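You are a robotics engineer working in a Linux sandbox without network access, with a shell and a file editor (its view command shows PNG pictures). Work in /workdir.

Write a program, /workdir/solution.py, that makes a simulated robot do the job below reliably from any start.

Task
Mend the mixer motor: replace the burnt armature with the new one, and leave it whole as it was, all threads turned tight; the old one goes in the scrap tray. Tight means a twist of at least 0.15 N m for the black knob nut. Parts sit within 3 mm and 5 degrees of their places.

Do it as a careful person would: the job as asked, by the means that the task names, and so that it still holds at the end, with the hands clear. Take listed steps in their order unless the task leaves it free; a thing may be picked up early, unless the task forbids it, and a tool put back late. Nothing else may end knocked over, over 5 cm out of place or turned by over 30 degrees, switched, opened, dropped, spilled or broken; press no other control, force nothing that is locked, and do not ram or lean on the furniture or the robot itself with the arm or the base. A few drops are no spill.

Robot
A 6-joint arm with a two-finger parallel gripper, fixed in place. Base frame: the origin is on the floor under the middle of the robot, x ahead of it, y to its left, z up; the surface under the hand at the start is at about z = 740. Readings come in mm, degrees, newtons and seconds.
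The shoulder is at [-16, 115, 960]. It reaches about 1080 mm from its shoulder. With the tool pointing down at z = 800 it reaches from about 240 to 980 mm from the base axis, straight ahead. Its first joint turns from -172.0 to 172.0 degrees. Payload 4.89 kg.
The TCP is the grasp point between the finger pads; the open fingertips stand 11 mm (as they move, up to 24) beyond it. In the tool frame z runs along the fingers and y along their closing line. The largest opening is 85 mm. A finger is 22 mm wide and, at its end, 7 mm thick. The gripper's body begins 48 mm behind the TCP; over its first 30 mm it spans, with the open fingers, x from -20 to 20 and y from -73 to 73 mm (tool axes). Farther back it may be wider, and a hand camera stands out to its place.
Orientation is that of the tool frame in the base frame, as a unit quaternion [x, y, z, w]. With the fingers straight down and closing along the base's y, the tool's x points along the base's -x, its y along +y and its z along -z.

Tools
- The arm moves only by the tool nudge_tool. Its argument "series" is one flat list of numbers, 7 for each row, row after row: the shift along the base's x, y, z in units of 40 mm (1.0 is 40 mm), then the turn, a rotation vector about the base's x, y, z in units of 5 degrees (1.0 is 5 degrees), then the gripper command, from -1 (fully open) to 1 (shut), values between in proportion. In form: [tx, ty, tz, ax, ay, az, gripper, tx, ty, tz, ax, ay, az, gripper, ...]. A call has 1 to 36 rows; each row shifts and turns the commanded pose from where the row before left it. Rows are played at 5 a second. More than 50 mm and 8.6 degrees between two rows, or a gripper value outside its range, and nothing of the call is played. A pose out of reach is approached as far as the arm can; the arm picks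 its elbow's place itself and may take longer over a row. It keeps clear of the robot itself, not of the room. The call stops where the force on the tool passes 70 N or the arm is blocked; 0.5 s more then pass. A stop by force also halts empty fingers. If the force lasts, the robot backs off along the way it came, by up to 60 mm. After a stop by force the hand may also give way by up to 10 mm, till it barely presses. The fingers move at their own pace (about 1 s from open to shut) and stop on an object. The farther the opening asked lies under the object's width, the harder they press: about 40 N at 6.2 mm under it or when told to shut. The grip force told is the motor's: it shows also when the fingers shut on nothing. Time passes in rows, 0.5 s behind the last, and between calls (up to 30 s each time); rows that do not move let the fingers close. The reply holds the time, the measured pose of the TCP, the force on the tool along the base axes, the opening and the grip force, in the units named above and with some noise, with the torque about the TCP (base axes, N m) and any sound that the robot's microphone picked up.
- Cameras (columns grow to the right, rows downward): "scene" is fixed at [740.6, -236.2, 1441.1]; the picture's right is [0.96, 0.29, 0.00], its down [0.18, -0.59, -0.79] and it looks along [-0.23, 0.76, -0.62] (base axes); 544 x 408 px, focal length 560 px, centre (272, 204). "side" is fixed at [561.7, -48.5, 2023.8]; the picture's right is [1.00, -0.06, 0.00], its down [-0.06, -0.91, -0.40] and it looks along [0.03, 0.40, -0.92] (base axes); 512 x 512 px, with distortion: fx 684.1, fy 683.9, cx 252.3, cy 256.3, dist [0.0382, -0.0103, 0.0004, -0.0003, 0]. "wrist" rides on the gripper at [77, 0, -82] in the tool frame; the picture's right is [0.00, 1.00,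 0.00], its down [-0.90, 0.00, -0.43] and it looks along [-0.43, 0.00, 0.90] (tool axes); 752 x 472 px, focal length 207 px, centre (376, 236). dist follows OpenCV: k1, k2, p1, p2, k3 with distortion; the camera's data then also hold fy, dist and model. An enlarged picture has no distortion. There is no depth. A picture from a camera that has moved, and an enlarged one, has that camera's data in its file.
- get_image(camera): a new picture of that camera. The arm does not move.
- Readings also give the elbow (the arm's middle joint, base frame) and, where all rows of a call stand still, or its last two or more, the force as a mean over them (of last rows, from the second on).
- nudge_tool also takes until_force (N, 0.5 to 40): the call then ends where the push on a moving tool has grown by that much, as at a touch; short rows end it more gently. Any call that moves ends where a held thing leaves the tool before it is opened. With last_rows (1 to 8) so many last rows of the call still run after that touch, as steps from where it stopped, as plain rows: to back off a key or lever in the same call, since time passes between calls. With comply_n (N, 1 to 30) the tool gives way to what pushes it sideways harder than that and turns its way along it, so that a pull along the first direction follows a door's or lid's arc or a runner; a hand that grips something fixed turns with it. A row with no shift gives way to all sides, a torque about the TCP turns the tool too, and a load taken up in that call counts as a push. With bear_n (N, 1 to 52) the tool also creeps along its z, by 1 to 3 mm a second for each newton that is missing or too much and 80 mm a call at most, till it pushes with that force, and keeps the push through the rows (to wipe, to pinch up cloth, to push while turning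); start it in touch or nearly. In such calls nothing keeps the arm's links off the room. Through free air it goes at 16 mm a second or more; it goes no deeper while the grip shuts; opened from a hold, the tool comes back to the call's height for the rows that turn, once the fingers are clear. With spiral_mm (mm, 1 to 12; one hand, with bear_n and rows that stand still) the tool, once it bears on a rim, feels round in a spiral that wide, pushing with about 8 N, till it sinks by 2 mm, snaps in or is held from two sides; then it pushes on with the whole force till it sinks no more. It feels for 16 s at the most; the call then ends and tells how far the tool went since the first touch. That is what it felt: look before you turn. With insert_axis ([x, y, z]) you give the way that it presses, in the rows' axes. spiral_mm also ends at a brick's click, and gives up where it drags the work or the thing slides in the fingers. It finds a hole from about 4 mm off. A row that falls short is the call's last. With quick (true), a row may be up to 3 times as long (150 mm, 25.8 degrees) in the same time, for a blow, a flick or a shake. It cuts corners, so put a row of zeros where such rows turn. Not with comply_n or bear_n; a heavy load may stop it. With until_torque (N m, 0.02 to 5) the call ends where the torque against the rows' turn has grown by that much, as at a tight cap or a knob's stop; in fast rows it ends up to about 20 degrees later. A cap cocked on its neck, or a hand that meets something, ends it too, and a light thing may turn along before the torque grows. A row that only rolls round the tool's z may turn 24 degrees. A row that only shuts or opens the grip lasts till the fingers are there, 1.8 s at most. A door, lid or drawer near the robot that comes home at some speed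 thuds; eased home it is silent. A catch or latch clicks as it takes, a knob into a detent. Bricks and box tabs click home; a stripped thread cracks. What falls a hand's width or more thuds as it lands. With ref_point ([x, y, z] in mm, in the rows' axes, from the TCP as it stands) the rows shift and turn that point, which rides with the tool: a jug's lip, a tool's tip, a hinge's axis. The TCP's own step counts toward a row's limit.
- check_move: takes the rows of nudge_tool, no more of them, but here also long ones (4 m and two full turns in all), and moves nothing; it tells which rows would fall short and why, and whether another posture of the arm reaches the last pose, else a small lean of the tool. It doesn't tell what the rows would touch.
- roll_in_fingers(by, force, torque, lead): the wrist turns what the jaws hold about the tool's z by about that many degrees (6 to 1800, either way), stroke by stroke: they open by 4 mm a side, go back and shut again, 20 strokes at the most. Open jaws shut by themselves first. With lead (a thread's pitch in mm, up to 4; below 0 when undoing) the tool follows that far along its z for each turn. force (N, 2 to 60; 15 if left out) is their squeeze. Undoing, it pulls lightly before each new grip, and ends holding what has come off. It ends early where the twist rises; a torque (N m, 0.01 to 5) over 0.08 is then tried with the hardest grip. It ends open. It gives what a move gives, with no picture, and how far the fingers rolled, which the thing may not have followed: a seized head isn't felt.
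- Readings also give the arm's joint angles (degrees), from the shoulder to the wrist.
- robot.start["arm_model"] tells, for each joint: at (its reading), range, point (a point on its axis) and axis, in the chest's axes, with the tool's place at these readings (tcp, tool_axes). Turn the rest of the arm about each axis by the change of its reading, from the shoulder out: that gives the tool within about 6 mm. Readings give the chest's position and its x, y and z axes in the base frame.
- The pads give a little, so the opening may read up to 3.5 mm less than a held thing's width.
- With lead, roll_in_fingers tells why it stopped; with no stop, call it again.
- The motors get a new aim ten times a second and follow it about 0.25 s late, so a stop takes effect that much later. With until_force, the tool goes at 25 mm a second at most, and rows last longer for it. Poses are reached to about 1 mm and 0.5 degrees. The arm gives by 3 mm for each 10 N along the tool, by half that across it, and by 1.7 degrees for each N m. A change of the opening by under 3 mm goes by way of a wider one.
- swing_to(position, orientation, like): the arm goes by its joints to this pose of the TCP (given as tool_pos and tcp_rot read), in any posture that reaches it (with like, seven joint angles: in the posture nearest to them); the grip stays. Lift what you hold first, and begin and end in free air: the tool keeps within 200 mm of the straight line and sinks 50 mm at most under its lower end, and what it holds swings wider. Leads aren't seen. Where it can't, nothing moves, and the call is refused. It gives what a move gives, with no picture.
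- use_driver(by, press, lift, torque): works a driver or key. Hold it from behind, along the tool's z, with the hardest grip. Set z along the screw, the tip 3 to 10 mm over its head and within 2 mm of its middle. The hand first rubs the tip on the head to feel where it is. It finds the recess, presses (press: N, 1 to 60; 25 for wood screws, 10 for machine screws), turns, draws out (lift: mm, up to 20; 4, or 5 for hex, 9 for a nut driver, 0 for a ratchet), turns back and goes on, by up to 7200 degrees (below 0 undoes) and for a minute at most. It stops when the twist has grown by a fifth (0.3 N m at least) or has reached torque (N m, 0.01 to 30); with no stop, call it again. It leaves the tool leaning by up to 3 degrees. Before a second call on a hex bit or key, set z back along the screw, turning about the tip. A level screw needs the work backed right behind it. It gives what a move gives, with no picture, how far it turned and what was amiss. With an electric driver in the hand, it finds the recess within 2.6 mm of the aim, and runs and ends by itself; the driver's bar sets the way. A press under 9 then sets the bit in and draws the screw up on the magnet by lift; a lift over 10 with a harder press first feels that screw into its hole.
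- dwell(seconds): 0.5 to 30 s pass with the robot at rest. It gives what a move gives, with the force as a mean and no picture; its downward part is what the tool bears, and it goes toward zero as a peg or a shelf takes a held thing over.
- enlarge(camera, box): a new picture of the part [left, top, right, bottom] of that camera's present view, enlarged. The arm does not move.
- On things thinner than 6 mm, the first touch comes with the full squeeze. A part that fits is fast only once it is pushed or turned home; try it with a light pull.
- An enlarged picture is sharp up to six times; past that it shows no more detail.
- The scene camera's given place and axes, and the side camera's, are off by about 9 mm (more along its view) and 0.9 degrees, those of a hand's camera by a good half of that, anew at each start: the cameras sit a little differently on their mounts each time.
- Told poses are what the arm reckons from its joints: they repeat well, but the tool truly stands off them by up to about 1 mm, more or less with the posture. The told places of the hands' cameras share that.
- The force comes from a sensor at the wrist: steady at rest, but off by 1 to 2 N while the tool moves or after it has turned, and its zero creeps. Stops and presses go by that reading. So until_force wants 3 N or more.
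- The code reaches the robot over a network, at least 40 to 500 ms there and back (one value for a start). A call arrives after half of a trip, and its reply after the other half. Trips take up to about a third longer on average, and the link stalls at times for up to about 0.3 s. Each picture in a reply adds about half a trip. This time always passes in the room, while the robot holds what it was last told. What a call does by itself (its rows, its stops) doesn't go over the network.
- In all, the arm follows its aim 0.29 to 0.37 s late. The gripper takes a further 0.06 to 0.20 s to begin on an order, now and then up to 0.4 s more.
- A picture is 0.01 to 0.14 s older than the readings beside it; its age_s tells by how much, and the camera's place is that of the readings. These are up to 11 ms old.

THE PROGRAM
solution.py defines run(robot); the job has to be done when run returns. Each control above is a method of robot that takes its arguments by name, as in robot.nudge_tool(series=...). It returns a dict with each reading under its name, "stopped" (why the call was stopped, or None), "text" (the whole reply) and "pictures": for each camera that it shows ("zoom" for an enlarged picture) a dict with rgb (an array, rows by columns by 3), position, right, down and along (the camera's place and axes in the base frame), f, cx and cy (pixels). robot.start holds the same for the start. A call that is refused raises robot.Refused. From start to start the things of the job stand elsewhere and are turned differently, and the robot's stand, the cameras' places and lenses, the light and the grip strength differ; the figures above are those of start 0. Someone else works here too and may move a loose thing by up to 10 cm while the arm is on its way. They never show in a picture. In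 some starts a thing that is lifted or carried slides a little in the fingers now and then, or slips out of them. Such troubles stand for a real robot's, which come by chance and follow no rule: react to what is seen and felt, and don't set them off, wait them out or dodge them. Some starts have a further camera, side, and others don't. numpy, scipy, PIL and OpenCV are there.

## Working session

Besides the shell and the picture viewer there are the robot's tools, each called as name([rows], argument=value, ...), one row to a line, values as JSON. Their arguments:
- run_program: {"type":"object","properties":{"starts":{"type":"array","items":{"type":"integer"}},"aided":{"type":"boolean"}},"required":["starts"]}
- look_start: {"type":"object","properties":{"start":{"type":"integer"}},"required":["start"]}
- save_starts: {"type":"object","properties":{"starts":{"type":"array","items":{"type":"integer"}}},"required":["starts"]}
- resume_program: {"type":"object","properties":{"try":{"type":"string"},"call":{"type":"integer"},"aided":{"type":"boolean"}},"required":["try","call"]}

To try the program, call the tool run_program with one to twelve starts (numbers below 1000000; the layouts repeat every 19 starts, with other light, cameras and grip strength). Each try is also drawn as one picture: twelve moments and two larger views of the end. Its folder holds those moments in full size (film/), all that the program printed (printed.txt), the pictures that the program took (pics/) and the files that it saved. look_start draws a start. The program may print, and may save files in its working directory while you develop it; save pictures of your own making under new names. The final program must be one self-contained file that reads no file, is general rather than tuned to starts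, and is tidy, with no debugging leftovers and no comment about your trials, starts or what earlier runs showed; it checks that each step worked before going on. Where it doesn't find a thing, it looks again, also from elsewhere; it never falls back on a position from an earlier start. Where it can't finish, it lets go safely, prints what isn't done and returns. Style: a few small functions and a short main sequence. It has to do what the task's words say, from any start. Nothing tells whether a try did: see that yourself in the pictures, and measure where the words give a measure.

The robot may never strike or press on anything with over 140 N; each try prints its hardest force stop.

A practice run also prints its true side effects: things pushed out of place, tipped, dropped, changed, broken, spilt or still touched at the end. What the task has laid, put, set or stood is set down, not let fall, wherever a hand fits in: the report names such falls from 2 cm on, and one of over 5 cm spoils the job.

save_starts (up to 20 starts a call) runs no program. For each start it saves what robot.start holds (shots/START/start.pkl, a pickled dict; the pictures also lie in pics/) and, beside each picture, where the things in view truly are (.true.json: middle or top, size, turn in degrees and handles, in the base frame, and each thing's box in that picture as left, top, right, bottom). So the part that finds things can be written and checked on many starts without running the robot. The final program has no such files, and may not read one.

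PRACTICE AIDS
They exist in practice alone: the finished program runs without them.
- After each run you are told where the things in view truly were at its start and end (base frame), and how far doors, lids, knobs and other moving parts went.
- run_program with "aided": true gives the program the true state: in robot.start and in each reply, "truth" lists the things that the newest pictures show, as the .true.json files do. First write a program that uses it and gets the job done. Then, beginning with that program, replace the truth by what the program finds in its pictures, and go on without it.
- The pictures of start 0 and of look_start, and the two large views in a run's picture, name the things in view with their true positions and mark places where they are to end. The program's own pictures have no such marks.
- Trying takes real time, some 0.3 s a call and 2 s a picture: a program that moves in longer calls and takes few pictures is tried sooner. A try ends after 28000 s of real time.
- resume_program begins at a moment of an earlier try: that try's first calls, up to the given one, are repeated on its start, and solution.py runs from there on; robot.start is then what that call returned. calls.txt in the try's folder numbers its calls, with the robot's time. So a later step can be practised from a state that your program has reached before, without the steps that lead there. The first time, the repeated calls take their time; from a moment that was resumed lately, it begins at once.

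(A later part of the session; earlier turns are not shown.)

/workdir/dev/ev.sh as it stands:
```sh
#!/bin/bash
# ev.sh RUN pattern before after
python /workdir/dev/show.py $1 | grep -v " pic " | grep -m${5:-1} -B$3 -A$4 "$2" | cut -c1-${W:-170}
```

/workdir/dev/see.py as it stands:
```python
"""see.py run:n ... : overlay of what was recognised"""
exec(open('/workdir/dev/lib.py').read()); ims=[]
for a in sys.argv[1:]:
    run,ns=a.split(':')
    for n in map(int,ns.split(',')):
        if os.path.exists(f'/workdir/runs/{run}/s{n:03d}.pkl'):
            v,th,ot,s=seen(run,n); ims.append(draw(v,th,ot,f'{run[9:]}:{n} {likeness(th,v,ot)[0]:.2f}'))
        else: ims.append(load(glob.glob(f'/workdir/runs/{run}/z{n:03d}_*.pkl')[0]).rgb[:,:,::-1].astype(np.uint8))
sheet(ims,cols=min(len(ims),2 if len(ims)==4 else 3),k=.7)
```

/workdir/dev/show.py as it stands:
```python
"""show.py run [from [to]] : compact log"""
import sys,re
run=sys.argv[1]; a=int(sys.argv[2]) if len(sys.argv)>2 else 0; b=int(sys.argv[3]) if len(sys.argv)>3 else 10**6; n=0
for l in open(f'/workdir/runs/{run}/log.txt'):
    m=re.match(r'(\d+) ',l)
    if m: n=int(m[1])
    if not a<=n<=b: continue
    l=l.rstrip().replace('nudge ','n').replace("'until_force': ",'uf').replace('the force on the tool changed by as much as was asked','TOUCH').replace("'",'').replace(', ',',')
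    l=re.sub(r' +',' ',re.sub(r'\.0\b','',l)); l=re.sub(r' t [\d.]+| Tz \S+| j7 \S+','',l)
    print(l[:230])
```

```bash
cd /workdir; python dev/show.py 017_start14 50 120 | grep -v " pic " | cut -c1-165 | sed -n 1,75p
```

```text
50 n14 [602.8,319.5,884.4] h177 l0.3 F [-1.3,-3.6,-2.3] gap 24.9 43.6
51 n1 [603.1,319.8,885.7] h176 l0.3 F [-1.7,-4.1,-0.3] gap 35.7 0
52 n7 [603.2,320,885.4] h18 l0.2 F [-0.6,-1.2,-0.9] gap 35.7 0
53 roll_ 0 {by: -1800,lead: -0.8,torque: 0.6} [602.3,319.7,891] h168 l0.3 F [-1.4,-3.9,-0.5] gap 24.1 43.6 it has come off its thread and is still held [fingers roll
54 n4 {uf15} [602.5,319.8,909.2] h168 l0.3 F [-0.4,1.3,0.2] gap 23.5 43.7
 SEE 55 knob nut 0.94 [603. 319. 887.] tilt 2 err [-0.2 -0.5 -0.7] t1 slide [-0.1 -0. 2.6] [ 0. 2.2 -0.1]
56 n2 [594.6,316.6,907.5] h160 l0.2 F [-0.3,1,0.4] gap 23.5 43.9
57 n1 [594.7,316.6,907.6] h160 l0.2 F [-0.3,1.2,0.9] gap 49.9 0 [heard: thud]
PRINT Trouble in park the knob nut: practice drop at 36
58 n1 [594.7,316.6,907.6] h160 l0.2 F [-0.1,1.1,0.9] gap 64.1 0
59 n18 [551.3,291.1,1041] h31 l0.1 F [0.5,2.7,-0.8] gap 85.3 0
 SEE 60 knob nut 0.55 [597. 318. 858.] tilt 63 err [ 50.7 -57.6 -0.1] t0
61 n14 [629.1,280.4,1040.9] h131 l0.2 F [-0.3,0.6,0.4] gap 85.3 0.1
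 SEE 62 knob nut 0.26 [590. 314. 874.] tilt 66.6 err [ 44.2 -61.6 16.4] t0
 CONFIRM False [595. 317. 886.] [590. 314. 874.] tilt 66.6 err [ 44.2 -61.6 16.4] t0
 SEE 63 knob nut 0.88 [604. 318. 820.] tilt 109.6 err [ 58.4 -58.3 -37.7] t0
64 n20 [557.2,334.5,1040.9] h-20 l0.1 F [1.3,3.4,-0.3] gap 85.3 0.2
 SEE 65 knob nut 0.22 [602. 320. 812.] tilt 109.8 err [ 56.2 -56.2 -46.1] t0
 CONFIRM False [603. 319. 858.] [602. 320. 812.] tilt 109.8 err [ 56.2 -56.2 -46.1] t0
 SEE 67 knob nut 0.71 [575. 347. 849.] tilt 178.1 err [ 28.8 -28.6 -9.2] t0
68 n21 [608.2,311.7,1041.1] h134 l0.2 F [-0.9,0.7,-0.1] gap 85.3 0
 SEE 69 knob nut 0.70 [575. 347. 850.] tilt 178.9 err [ 28.5 -28.5 -8.2] t0
 CONFIRM True [587. 349. 819.] [575. 347. 850.] tilt 178.9 err [ 28.5 -28.5 -8.2] t0
70 n14 [424.6,246.8,1040.4] h34 l0.3 F [1.3,2.7,-0.5] gap 85.3 0
72 n3 [424.8,246.9,1040.5] h34 l0.2 F [1.2,2.3,-1.1] gap 85.3 0.1
74 n19 [563.9,358,910.1] h131 l44 F [-0.4,1.1,0.5] gap 70.5 0.1
 SEE 75 knob nut 0.67 [575. 347. 850.] tilt 178.9 err [ 28.9 -28.5 -8.2] t0
76 n1 [565,357,900.4] h131 l44 F [-0.1,1.7,0] gap 38.3 0
77 n1 [565.1,358.1,899.4] h131 l44 F [-0.1,1.5,0.9] gap 38.3 0
78 n1 [566.1,358.1,899.5] h131 l44 F [-0.4,0.9,0.6] gap 38.3 0.1
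79 n10 {uf6} [566.5,358.2,854.7] h131 l44 F [-0.3,0.5,0.5] gap 38.3 0.1
80 n1 [566.5,358.2,854.8] h131 l44 F [-0.1,0.6,0.4] gap 38.3 0.2
81 n1 [566.5,358.2,854.8] h131 l44 F [0.1,0.6,0.6] gap 38.3 0
82 n1 [565.3,357,854.9] h131 l44 F [0.2,0.7,0.6] gap 38.3 0
83 n1 [566.2,358,855] h131 l43.9 F [-0.1,0.1,0.5] gap 38.3 0.2
84 n1 [564.8,357.7,855.1] h132 l44.1 F [-5.2,-2.7,-0.3] gap 24.4 43.7
85 n4 {uf15} [564.9,357.4,855.3] h133 l44 F [-3.8,-1.9,-0.1] gap 24.1 43.9 stopped in row 3: TOUCH
PRINT Trouble in park the knob nut: the knob nut is caught
86 n5 {uf15} [565.8,357.1,855.9] h133 l43.6 F [-6.3,-1.7,-0.3] gap 24.1 43.6 stopped in row 4: TOUCH
PRINT Trouble in park the knob nut: the knob nut is caught
87 n5 {uf15} [565.9,356.8,856.1] h133 l43.5 F [-3.6,-2.1,-0.8] gap 24.1 44.1 stopped in row 4: TOUCH
PRINT Trouble in park the knob nut: the knob nut is caught
88 n5 {uf15} [566.3,356.9,856.6] h133 l43.5 F [-5.9,-3.7,-2.1] gap 24.1 43.1 stopped in row 3: TOUCH
PRINT Trouble in park the knob nut: the knob nut is caught
89 n5 {uf15} [567.1,356.9,857.3] h133 l43.3 F [-5.9,-1.1,-2.4] gap 24.1 43.8 stopped in row 3: TOUCH
PRINT Trouble in park the knob nut: the knob nut is caught
90 n5 {uf15} [566.3,356.4,856.7] h133 l43.4 F [-3.6,0.4,-8.8] gap 24.1 43.7 stopped in row 3: TOUCH
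PRINT Trouble in park the knob nut: the knob nut is caught
91 n5 {uf15} [567.1,356.4,873] h133 l43 F [0.5,-0.1,-17.6] gap 24.1 43.6
92 n20 [425.1,248.1,1040.5] h34 l0.8 F [1,0.9,-17.2] gap 24.1 44.1
PRINT Trouble in park the knob nut: the hand cant get the knob nut to its place
94 n5 {uf15} [425.3,248,1060.2] h34 l0.2 F [0.2,-0.5,-17.7] gap 24.1 43.8
95 n4 [425,248.1,1040.4] h34 l0.2 F [-0.8,-0.7,-17.3] gap 24.1 43.5
PRINT Trouble in park the knob nut: the hand cant get the knob nut to its place
97 n5 {uf15} [425.2,248.3,1060.6] h34 l0.2 F [0.5,0.3,-18.4] gap 24.1 44.2
98 n4 [424.6,248.5,1040.7] h34 l0.2 F [0.7,0.7,-18.1] gap 24.1 43.8
100 n15 [385.1,234.4,844.4] h34 l1.8 F [-2.2,-1.7,-14.1] gap 23.5 43.4 stopped in row 15: the force on the tool passed its limit at 70 N (the readings are from after
PRINT Trouble in park the knob nut: stopped in row 15: the force on the tool passed its limit at 70 N (the readings are from after the stop); the commanded pose is n
STEP withdraw [motor frame] frame [574.6 347.5 740. ] tilt 0 yaw -45.1
101 n13 [425.6,246.7,1041.2] h34 l0.1 F [0.3,0.2,-18.1] gap 23.5 43.7 [stops so far: 1,the hardest at 70 N]
103 n16 [355.3,250,834.8] h34 l1.4 F [0.6,-1,-13.9] gap 23.5 43.8 stopped in row 16: the force on the tool passed its limit at 70 N (the readings are from after the 
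PRINT Trouble in withdraw the motor frame: stopped in row 16: the force on the tool passed its limit at 70 N (the readings are from after the stop); the commanded po
104 n5 {uf15} [355.8,249.8,853.7] h34 l1 F [0.3,0.1,-18] gap 23.5 43.9 [stops so far: 2,the hardest at 70 N]
105 n12 [425.3,247.3,1039.3] h34 l0.2 F [-0.2,0.2,-17.2] gap 23.5 43.7 [stops so far: 2,the hardest at 70 N]
107 n15 [364.5,242.1,835.2] h34 l2.5 F [-0.3,-0.9,-11.3] gap 23.5 43.8 stopped in row 15: the force on the tool passed its limit at 88 N (the readings are from after
PRINT Trouble in withdraw the motor frame: stopped in row 15: the force on the tool passed its limit at 88 N (the readings are from after the stop); the commanded po
108 n5 {uf15} [364.4,241.3,853.7] h34 l2.2 F [-0.5,0.4,-19] gap 23.5 43.8 [stops so far: 3,the hardest at 88 N]
109 n12 [425.3,246.4,1038.3] h34 l0.3 F [-0.8,0.6,-17.8] gap 23.5 44 [stops so far: 3,the hardest at 88 N]
111 n16 [356.8,250.5,836.1] h34 l2.6 F [2.2,1.5,-14] gap 23.5 43.6 stopped in row 16: the force on the tool passed its limit at 94 N (the readings are from after the
PRINT Trouble in withdraw the motor frame: stopped in row 16: the force on the tool passed its limit at 94 N (the readings are from after the stop); the commanded po
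112 n5 {uf15} [355.9,250.3,853.9] h34 l2.3 F [-0.9,0,-18.2] gap 23.5 43.4 [stops so far: 4,the hardest at 94 N]
113 n12 [425.2,245.4,1038.4] h34 l0.6 F [-0.5,0.5,-17.3] gap 23.5 44 [stops so far: 4,the hardest at 94 N]
115 n16 [356.6,250.3,834.8] h34 l2.2 F [1.3,0.2,-13.8] gap 23.5 43.6 stopped in row 16: the force on the tool passed its limit at 82 N (the readings are from after t
PRINT Trouble in withdraw the motor frame: stopped in row 16: the force on the tool passed its limit at 82 N (the readings are from after the stop); the commanded po
116 n5 {uf15} [356.1,249.6,853.4] h34 l2.1 F [-0.2,0.5,-18.2] gap 23.5 43.8 [stops so far: 5,the hardest at 94 N]
```

```bash
cd /workdir && python dev/see.py 017_start14:60,62,63,65,67,69; dev/ev.sh 017_start7 "practice drop" 0 42 | grep -v "^[0-9]* n1 "
```

```text
PRINT Trouble in park the knob nut: practice drop at 99
113 n10 [440.7,387.9,1040.4] h46 l0.1 F [-2.4,-1.7,0.3] gap 85.1 0.1
 SEE 114 knob nut 0.56 [510. 442. 823.] tilt 89.2 err [ 36.8 104.6 72.6] t0
115 n14 [551.1,413.1,1040.3] h145 l0.1 F [-0.5,-0.6,0.1] gap 85.1 0
 SEE 116 knob nut 0.30 [535. 456. 808.] tilt 37.2 err [ 62. 119.1 58.1] t0
 CONFIRM False [475. 424. 869.] [535. 456. 808.] tilt 37.2 err [ 62. 119.1 58.1] t0
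 SEE 118 knob nut 0.92 [474. 338. 752.] tilt 2.4 err [0.9 1.4 1.8] t0
119 n21 [425.5,348.3,1040] h-11 l0.4 F [-3.3,-3.2,1] gap 85.1 0.1
 SEE 120 knob nut 0.78 [473. 337. 750.] tilt 1.4 err [-0.4 0.4 -0.3] t0
 CONFIRM False [483. 340. 780.] [473. 337. 750.] tilt 1.4 err [-0.4 0.4 -0.3] t0
 SEE 121 knob nut 0.71 [363. 387. 703.] tilt 61.3 err [ -0.5 3. -49.1] t90
122 n22 [407.2,365,1040.1] h152 l0.1 F [-0.1,-0.8,0.8] gap 85.1 0.1
 SEE 123 knob nut 0.61 [365. 381. 743.] tilt 24.8 err [ 0.6 -2.5 -9. ] t90
 CONFIRM False [375. 380. 755.] [365. 381. 743.] tilt 24.8 err [ 0.6 -2.5 -9. ] t90
 SEE 124 knob nut 0.60 [584. 357. 755.] tilt 102.2 err [110.5 20.3 5.1] t0
125 n22 [535.5,372.5,1039.9] h-16 l0.4 F [-4.3,-3.1,1.5] gap 85.1 0
 SEE 126 knob nut 0.74 [576. 365. 757.] tilt 102.3 err [102.5 27.6 7.4] t0
 CONFIRM True [603. 360. 752.] [576. 365. 757.] tilt 102.3 err [102.5 27.6 7.4] t0
127 n9 [434.5,306.6,1040.3] h39 l0.1 F [-1.7,-1.9,0.5] gap 85.1 0
129 n3 [434.6,306.6,1040.3] h39 l0.1 F [-1.7,-2.1,1.2] gap 85.1 0
131 n15 [571.5,360.4,842.6] h70 l0.3 F [-1.5,-1.8,1.6] gap 85.1 0
135 n10 {uf6} [570.3,358,786.8] h70 l0.2 F [0.3,0.5,1] gap 31.7 0.1
PRINT Trouble in park the knob nut: the fingers did not get the knob nut
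139 n17 [533.9,336,1040.6] h35 l0.1 F [-0.5,-1,-0.7] gap 85.1 0.1
 SEE 140 knob nut 0.66 [571. 361. 762.] tilt 90.5 err [98.4 24.2 12.3] t0
141 n14 [606.8,326.2,1039.9] h135 l0.3 F [0.8,1.1,0.5] gap 85.1 0
 SEE 142 knob nut 0.62 [585. 356. 748.] tilt 86 err [112.4 19. -2.5] t0
 CONFIRM False [576. 365. 757.] [585. 356. 748.] tilt 86 err [112.4 19. -2.5] t0
 SEE 144 knob nut 0.93 [475. 337. 753.] tilt 2.7 err [ 1.9 -0. 2.8] t0
145 n20 [424.6,346.2,1040.5] h-11 l0.3 F [-1.4,-1.6,0.8] gap 85.1 0.1
 SEE 146 knob nut 0.77 [473. 337. 750.] tilt 4.4 err [-0.2 -0.4 -0.2] t0
 CONFIRM False [476. 337. 750.] [473. 337. 750.] tilt 4.4 err [-0.2 -0.4 -0.2] t0
 SEE 147 knob nut 0.60 [372. 389. 670.] tilt 112.2 err [ 8. 5.2 -81.6] t90
148 n22 [414.7,364.6,1040.1] h151 l0.1 F [1.2,0.4,-0.1] gap 85.1 0.1
 SEE 149 knob nut 0.33 [359. 383. 721.] tilt 121 err [ -4.9 -0.7 -31.1] t90
 CONFIRM False [380. 377. 754.] [359. 383. 721.] tilt 121 err [ -4.9 -0.7 -31.1] t90
```

View /tmp/b.png

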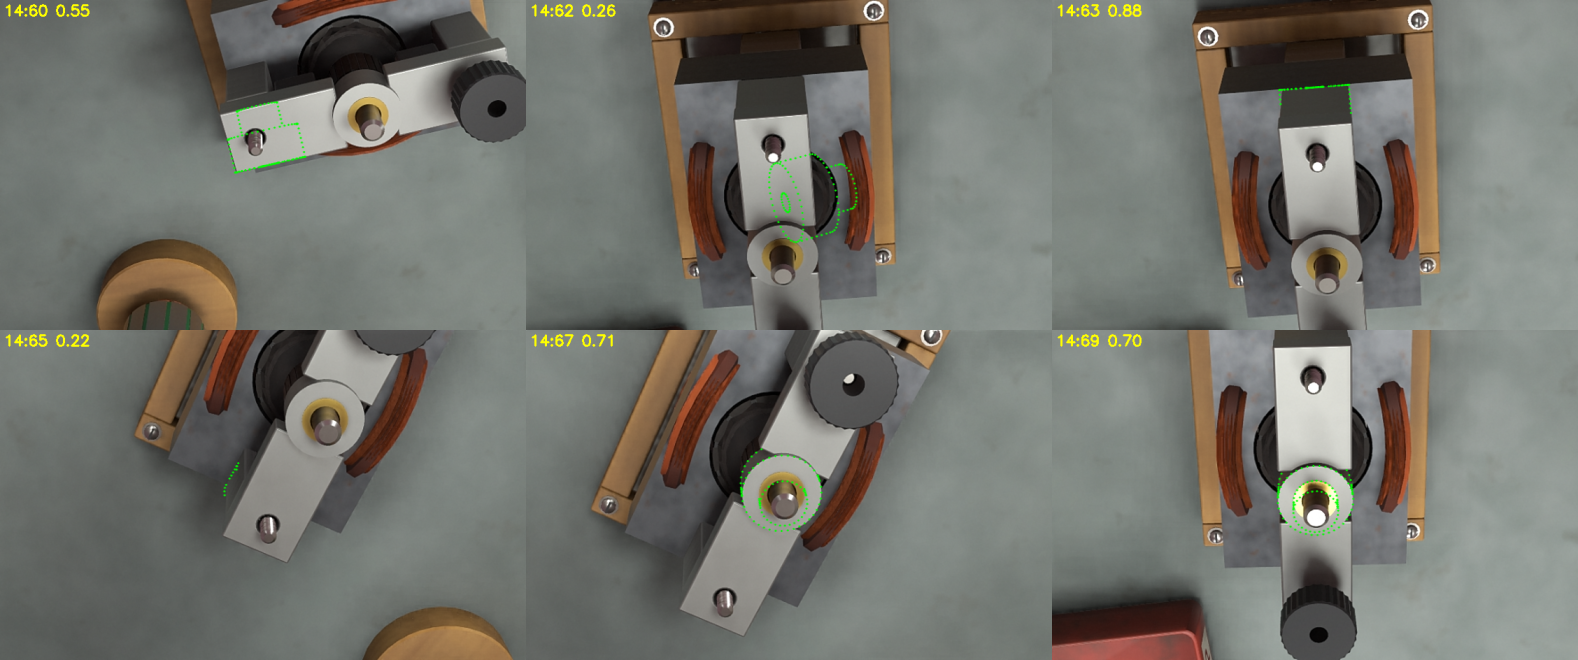

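```bash
cd /workdir && python dev/see.py 017_start7:117,121,123,147,124,126;  python dev/show.py 017_start18 | grep  "SEE\|PRINT" | sed -n '/practice drop at 83/,/scrap tray/p' | cut -c1-150 | head -48; dev/ev.sh 017_start0 "met something over" 7 0
```

```text
PRINT Trouble in park the bearing bridge: practice drop at 83
 SEE 182 bearing bridge 0.45 [538. 320. 863.] tilt 86.9 err [ 34.8 53.3 110.7] t90
 SEE 184 bearing bridge 0.86 [507. 267. 746.] tilt 76.3 err [ 3.6 -0.3 -6.5] t90
 SEE 186 bearing bridge 0.76 [502. 267. 752.] tilt 90.6 err [-0.9 -0.3 -0.3] t90
 SEE 192 bearing bridge 0.77 [503. 267. 752.] tilt 90.6 err [-0.1 -0.3 -0.3] t90
 SEE 199 bearing bridge 0.68 [501. 267. 770.] tilt 90.5 err [-0. 1.3 -0.2] t88 slide [-0.5 0.5 0.6] [1. 0.2 0.8]
 SEE 201 bearing bridge 0.72 [408. 200. 815.] tilt 89.4 err [ 0.3 -0.6 -1.3] t89 slide [-1.5 -0.2 -0.8] [ 0.5 -1.3 -0.1]
PRINT Trouble in park the bearing bridge: the hand cant get at the bearing bridge
 SEE 208 bearing bridge 0.76 [406. 205. 787.] tilt 89.7 err [ 0.6 0.2 -3.3] t90
 SEE 210 bearing bridge 0.68 [405. 205. 791.] tilt 90 err [-0.1 -0.1 0.6] t90
 SEE 216 bearing bridge 0.71 [405. 205. 791.] tilt 90 err [0.2 0. 0.6] t90
PRINT Trouble in park the bearing bridge: the fingers met something on their way down
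 SEE 223 bearing bridge 0.76 [406. 205. 785.] tilt 89.5 err [ 0.8 0.3 -4.6] t90
 SEE 225 bearing bridge 0.67 [405. 205. 790.] tilt 90 err [-0.1 0.1 0.3] t90
 SEE 231 bearing bridge 0.75 [405. 204. 790.] tilt 90 err [ 0.4 -1.1 0.3] t90
PRINT Trouble in park the bearing bridge: the fingers met something on their way down
 SEE 238 bearing bridge 0.41 [452. 207. 735.] tilt 99.8 err [ -6.5 -35.6 -17.3] t90
 SEE 240 bearing bridge 0.83 [460. 244. 747.] tilt 89.9 err [ 0.9 0.9 -5.4] t90
 SEE 242 bearing bridge 0.79 [458. 242. 753.] tilt 90 err [-1. -0.6 0.6] t90
 SEE 248 bearing bridge 0.76 [459. 242. 753.] tilt 90 err [-0.3 -0.6 0.6] t90
 SEE 255 bearing bridge 0.37 [465. 262. 763.] tilt 88.7 err [ 5.2 19.6 -6.8] t88 slide [-15.4 -1.2 7.3] [ -1.8 -30.5 0.5]
PRINT Trouble in park the bearing bridge: the bearing bridge is not to be seen in the fingers
PRINT Trouble in park the bearing bridge: the hand cant get the bearing bridge to its place
 SEE 268 bearing bridge 0.87 [479. 190. 750.] tilt 95.5 err [ 1.2 -0.4 -1.9] t90
 SEE 270 bearing bridge 0.67 [478. 189. 753.] tilt 95.6 err [ 0.3 -0.8 0.5] t90
 SEE 276 bearing bridge 0.57 [480. 190. 753.] tilt 95.6 err [1.7 0.3 0.5] t90
 SEE 283 bearing bridge 0.71 [479. 189. 770.] tilt 95.6 err [ 0.9 0.8 -0.7] t96 slide [ 0.7 -1.3 -1.3] [ 0.6 -0.3 0.5]
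 SEE 285 bearing bridge 0.72 [386. 220. 815.] tilt 90.4 err [-0.5 -0.7 -1.1] t90 slide [ 0.1 -0.1 0. ] [0.1 0. 0.1]
PRINT Trouble in park the bearing bridge: the hand cant get at the bearing bridge
 SEE 292 bearing bridge 0.52 [385. 213. 783.] tilt 86.4 err [-3. -5.9 -6.5] t90
 SEE 294 bearing bridge 0.14 [378. 223. 761.] tilt 90.7 err [ -9.6 4.2 -29. ] t90
 SEE 296 bearing bridge 0.70 [383. 221. 779.] tilt 90.6 err [ -4.8 2.4 -11.4] t90
 SEE 298 bearing bridge 0.66 [386. 220. 786.] tilt 90.2 err [-1.7 1.1 -3.5] t90
 SEE 304 bearing bridge 0.75 [388. 220. 786.] tilt 90.2 err [-0.3 1.1 -3.5] t90
 SEE 311 bearing bridge 0.74 [388. 220. 805.] tilt 90 err [ 0.1 0.8 -2.7] t90 slide [-0.2 -0.3 -0.8] [ 0.1 0.7 -0.4]
 SEE 313 bearing bridge 0.78 [527. 202. 814.] tilt 90.1 err [-0.1 -0.1 -3.6] t90 slide [-0.4 -0. 0.4] [0. 0.2 0.1]
 SEE 319 bearing bridge 0.51 [527. 203. 790.] tilt 90 err [ 1. 1.2 -0.2] t90
PRINT Trouble in park the bearing bridge: the bearing bridge is no longer where it was
 SEE 322 bearing bridge 0.72 [524. 201. 786.] tilt 89.6 err [-1.9 -0.6 -3.7] t90
 SEE 324 bearing bridge 0.66 [525. 202. 790.] tilt 89.9 err [-0.5 -0.4 -0.2] t90
 SEE 328 bearing bridge 0.85 [526. 203. 790.] tilt 89.9 err [ 0. 0.7 -0.2] t90
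 SEE 337 bearing bridge 0.86 [526. 202. 809.] tilt 89.4 err [ 0.1 0.2 -0.4] t90 slide [-0.3 -0.4 -0.3] [-0.1 0.5 -0.1]
 SEE 339 bearing bridge 0.88 [428. 191. 778.] tilt 1 err [ 0.2 0.3 -1.4] t2 slide [-0.7 0.1 0.9] [-0.3 0.9 0.2]
 SEE 344 bearing bridge 0.94 [427. 191. 753.] tilt 0 err [-0.6 -0.4 0.5] t0
 SEE 346 scrap tray 0.87 [554. 576. 753.] tilt 0 err [-0.4 -0.2 -2. ] t0
403 n1 {uf8} [545.3,375,905.1] h15 l1.5 F [-0.1,-0.3,0.1] gap 23.5 39.3
 SEE 404 knob nut 0.84 [544. 375. 913.] tilt 0.9 err [ 1. 0.8 -0.9] t2 slide [ 1.7 0.1 -28.4] [ 0.1 -0.6 0.5]
405 n1 [547.5,375.8,876.9] h15 l1 F [-0.5,0,0.1] gap 23.5 39.3
406 n1 [547.6,375.8,876.4] h15 l0.6 F [-0.1,0.3,-0.2] gap 23.5 39.2
407 n1 [548.8,375.9,876.3] h15 l0.6 F [-0.3,0.6,-0.4] gap 23.5 38.6
408 n1 [548.8,376,876.3] h15 l0.6 F [0.2,0.4,-0.5] gap 23.5 39.5
409 n2 {uf8} [548.5,376.8,871.5] h15 l0.8 F [0.4,-0.1,0.3] gap 23.5 38.9 stopped in row 2: TOUCH
PRINT Trouble in mount the knob nut: the knob nut met something over its place
```

View /tmp/b.png

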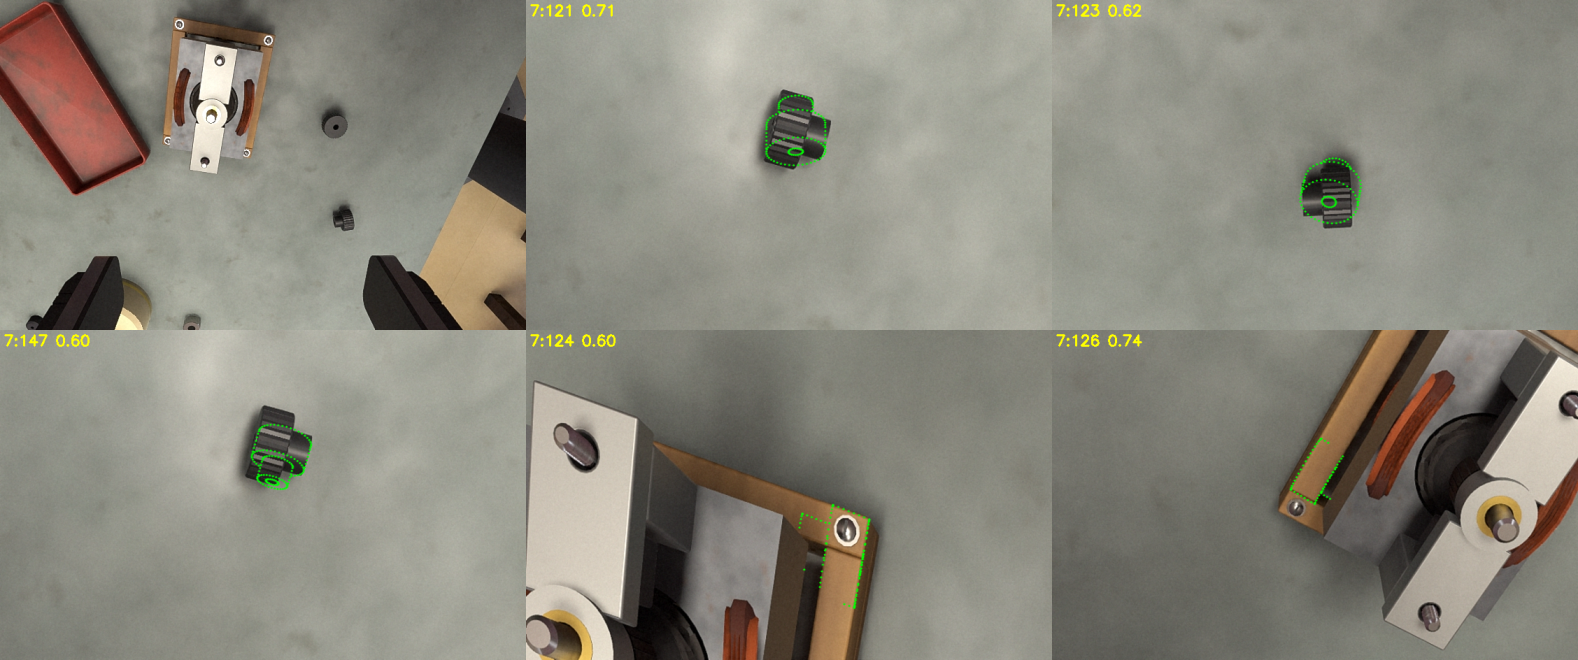

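```bash
cd /workdir && python dev/show.py 017_start18 200 236 | grep -v " pic \|CONF" | cut -c1-130; python dev/show.py 017_start18 249 256 | cut -c1-130;  python dev/show.py 017_start0 392 404 | cut -c1-150; python dev/see.py 017_start18:216,255,304,319 017_start0:400,404
```

```text
200 n30 [414.1,187.9,800.1] h-66 l44.8 F [-0.8,0.9,-0.7] gap 26.4 25.5
 SEE 201 bearing bridge 0.72 [408. 200. 815.] tilt 89.4 err [ 0.3 -0.6 -1.3] t89 slide [-1.5 -0.2 -0.8] [ 0.5 -1.3 -0.1]
202 n3 [413.3,188.8,783.9] h-67 l45.9 F [0,0.8,-1.2] gap 26.4 25.6
203 n11 {uf4} [413.2,189.1,774.1] h-67 l45.9 F [-0.3,-0.3,-0.1] gap 26.4 26.5 stopped in row 9: TOUCH
204 n1 [413.2,189.1,774.1] h-67 l45.9 F [-0.3,0.1,-0.1] gap 40.4 0
205 n4 [413.2,188.8,829.5] h-67 l45.8 F [0,0.5,-0.4] gap 40.4 0
PRINT Trouble in park the bearing bridge: the hand cant get at the bearing bridge
206 n1 [413.1,188.8,829.3] h-67 l45.9 F [-0.2,0.4,-0.1] gap 54.4 0.1
207 n21 [405.8,201.9,1040] h30 l0.4 F [0.2,-1.1,-0.2] gap 85.2 0.1
 SEE 208 bearing bridge 0.76 [406. 205. 787.] tilt 89.7 err [ 0.6 0.2 -3.3] t90
209 n14 [479.4,192.4,1040.4] h131 l0.2 F [0.7,-3,1] gap 85.2 0.2
 SEE 210 bearing bridge 0.68 [405. 205. 791.] tilt 90 err [-0.1 -0.1 0.6] t90
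211 n13 [398.1,271,1040.2] h39 l0.1 F [0.2,-1.2,0.7] gap 85.2 0
213 n3 [398.1,270.9,1040.2] h39 l0.2 F [0.1,-1.1,0.4] gap 85.2 0
215 n16 [408.5,202,834.2] h-64 l1.8 F [-0.4,1.4,-1] gap 70.3 0.1
 SEE 216 bearing bridge 0.71 [405. 205. 791.] tilt 90 err [0.2 0. 0.6] t90
217 n1 [408.5,201.9,825.2] h-65 l1.8 F [-0.6,1.8,-0.2] gap 38.4 0.1
218 n1 [408.5,202,824] h-65 l1.8 F [-0.8,1.3,0] gap 38.4 0
219 n1 [409,201.4,824.1] h-65 l2.3 F [-1.2,1.2,-0.7] gap 38.4 0
220 n10 {uf6} [409.1,200.9,793.1] h-65 l2.3 F [0,0.6,1.7] gap 38.4 0.2 stopped in row 9: TOUCH
PRINT Trouble in park the bearing bridge: the fingers met something on their way down
221 n1 [409.1,200.9,793.1] h-65 l2.3 F [-0.2,0.3,0.2] gap 52.4 0
222 n17 [403.5,205.2,1039.6] h31 l0.2 F [1.2,-1.7,0.4] gap 85.2 0.1
 SEE 223 bearing bridge 0.76 [406. 205. 785.] tilt 89.5 err [ 0.8 0.3 -4.6] t90
224 n14 [479.6,193.6,1039.5] h131 l0.1 F [1.8,-3.8,1.2] gap 85.2 0
 SEE 225 bearing bridge 0.67 [405. 205. 790.] tilt 90 err [-0.1 0.1 0.3] t90
226 n13 [398,272.5,1039.1] h39 l0.2 F [1.6,-2.2,0.8] gap 85.2 0.1
228 n3 [398,272.5,1039.2] h39 l0.2 F [1.9,-2.2,1] gap 85.2 0.1
230 n16 [407.9,203.6,833.3] h-65 l2.3 F [0.3,0.4,-0.3] gap 70.3 0.1
 SEE 231 bearing bridge 0.75 [405. 204. 790.] tilt 90 err [ 0.4 -1.1 0.3] t90
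232 n1 [408.2,201.9,823.7] h-66 l2.2 F [0.6,0.3,-0.5] gap 38.4 0.1
233 n1 [408.8,201,825] h-66 l2.2 F [0,-0.1,-0.4] gap 38.4 0.1
234 n1 [408.5,199.6,824.2] h-67 l2.2 F [0.2,0.8,-0.2] gap 38.4 0
235 n10 {uf6} [409.1,199.8,793] h-67 l2.2 F [0.1,0,1.4] gap 38.4 0 stopped in row 9: TOUCH
PRINT Trouble in park the bearing bridge: the fingers met something on their way down
236 n1 [409.1,199.7,793.1] h-67 l2.2 F [-0.8,-0.1,-0.2] gap 52.4 0
249 n1 [463.5,256.7,809.8] h74 l44.8 F [1.2,-2.6,1.1] gap 38.4 0
250 n1 [464.3,257.4,811.1] h74 l44.8 F [1.2,-2.3,0.2] gap 38.4 0
251 n10 {uf6} [464.5,257.5,765.3] h73 l45.1 F [-0.5,0.1,0.2] gap 38.4 0.1
252 n1 [464.4,257.5,765.4] h73 l45.1 F [-0.2,0.2,0] gap 38.4 0.1
253 n1 [464.4,257.5,765.5] h73 l45.1 F [-0.8,0.5,1.2] gap 26.4 26.2
254 n4 {uf15} [464.1,257.4,783.6] h74 l45.1 F [0.2,0.1,-0.7] gap 26.4 25.7
255 pic wrist
 SEE 255 bearing bridge 0.37 [465. 262. 763.] tilt 88.7 err [ 5.2 19.6 -6.8] t88 slide [-15.4 -1.2 7.3] [ -1.8 -30.5 0.5]
PRINT Trouble in park the bearing bridge: the bearing bridge is not to be seen in the fingers
256 n5 {uf15} [464.4,257.3,803.8] h73 l45.2 F [-0.2,-0.3,-1] gap 26.4 25.8
392 pic wrist
 SEE 392 knob nut 0.91 [602. 320. 860.] tilt 0 err [-0.6 1.3 2.1] t0
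STEP mount [knob nut] frame [574.8 347.8 740. ] tilt 0 yaw -44.9
393 n14 [458.1,223.8,824] h15 l0.4 F [-0.4,-0.3,-0.1] gap 70 0.1
394 pic wrist
 SEE 394 knob nut 0.92 [458. 225. 750.] tilt 0 err [ 0.5 0.2 -0. ] t0
395 n1 [458.1,225,813.9] h15 l0.3 F [-0.2,-0.5,0.4] gap 38 0.1
396 n1 [458,225,814.1] h15 l0.4 F [0.1,-0.4,0] gap 38 0.1
397 n10 {uf6} [457.7,225.1,769.1] h15 l0.4 F [-0.4,0.2,0] gap 38 0
398 n1 [457.7,225.1,769.3] h15 l0.4 F [-0.1,-0.1,0.1] gap 38 0.1
399 n1 [457.7,225.1,769.2] h15 l0.4 F [-0.2,0.1,0.2] gap 24 40
400 n4 {uf15} [457.2,225.1,787] h15 l0.4 F [-0.4,-0.3,-0.6] gap 24 40
401 pic wrist
 SEE 401 knob nut 0.88 [458. 225. 767.] tilt 1 err [ 1.2 0. -1.1] t0 slide [-0.4 0.1 0.7] [-0. 1. -0.]
402 n15 [545.3,375,904.9] h15 l1.5 F [-0.2,-0.4,-0.2] gap 23.5 39.3
403 n1 {uf8} [545.3,375,905.1] h15 l1.5 F [-0.1,-0.3,0.1] gap 23.5 39.3
404 pic wrist
 SEE 404 knob nut 0.84 [544. 375. 913.] tilt 0.9 err [ 1. 0.8 -0.9] t2 slide [ 1.7 0.1 -28.4] [ 0.1 -0.6 0.5]Traceback (most recent call last):
  File "/workdir/dev/see.py", line 8, in <module>
    else: ims.append(load(glob.glob(f'/workdir/runs/{run}/z{n:03d}_*.pkl')[0]).rgb[:,:,::-1].astype(np.uint8))
                          ~~~~~~~~~~~~~~~~~~~~~~~~~~~~~~~~~~~~~~~~~~~~~~~~^^^
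IndexError: list index out of range
```

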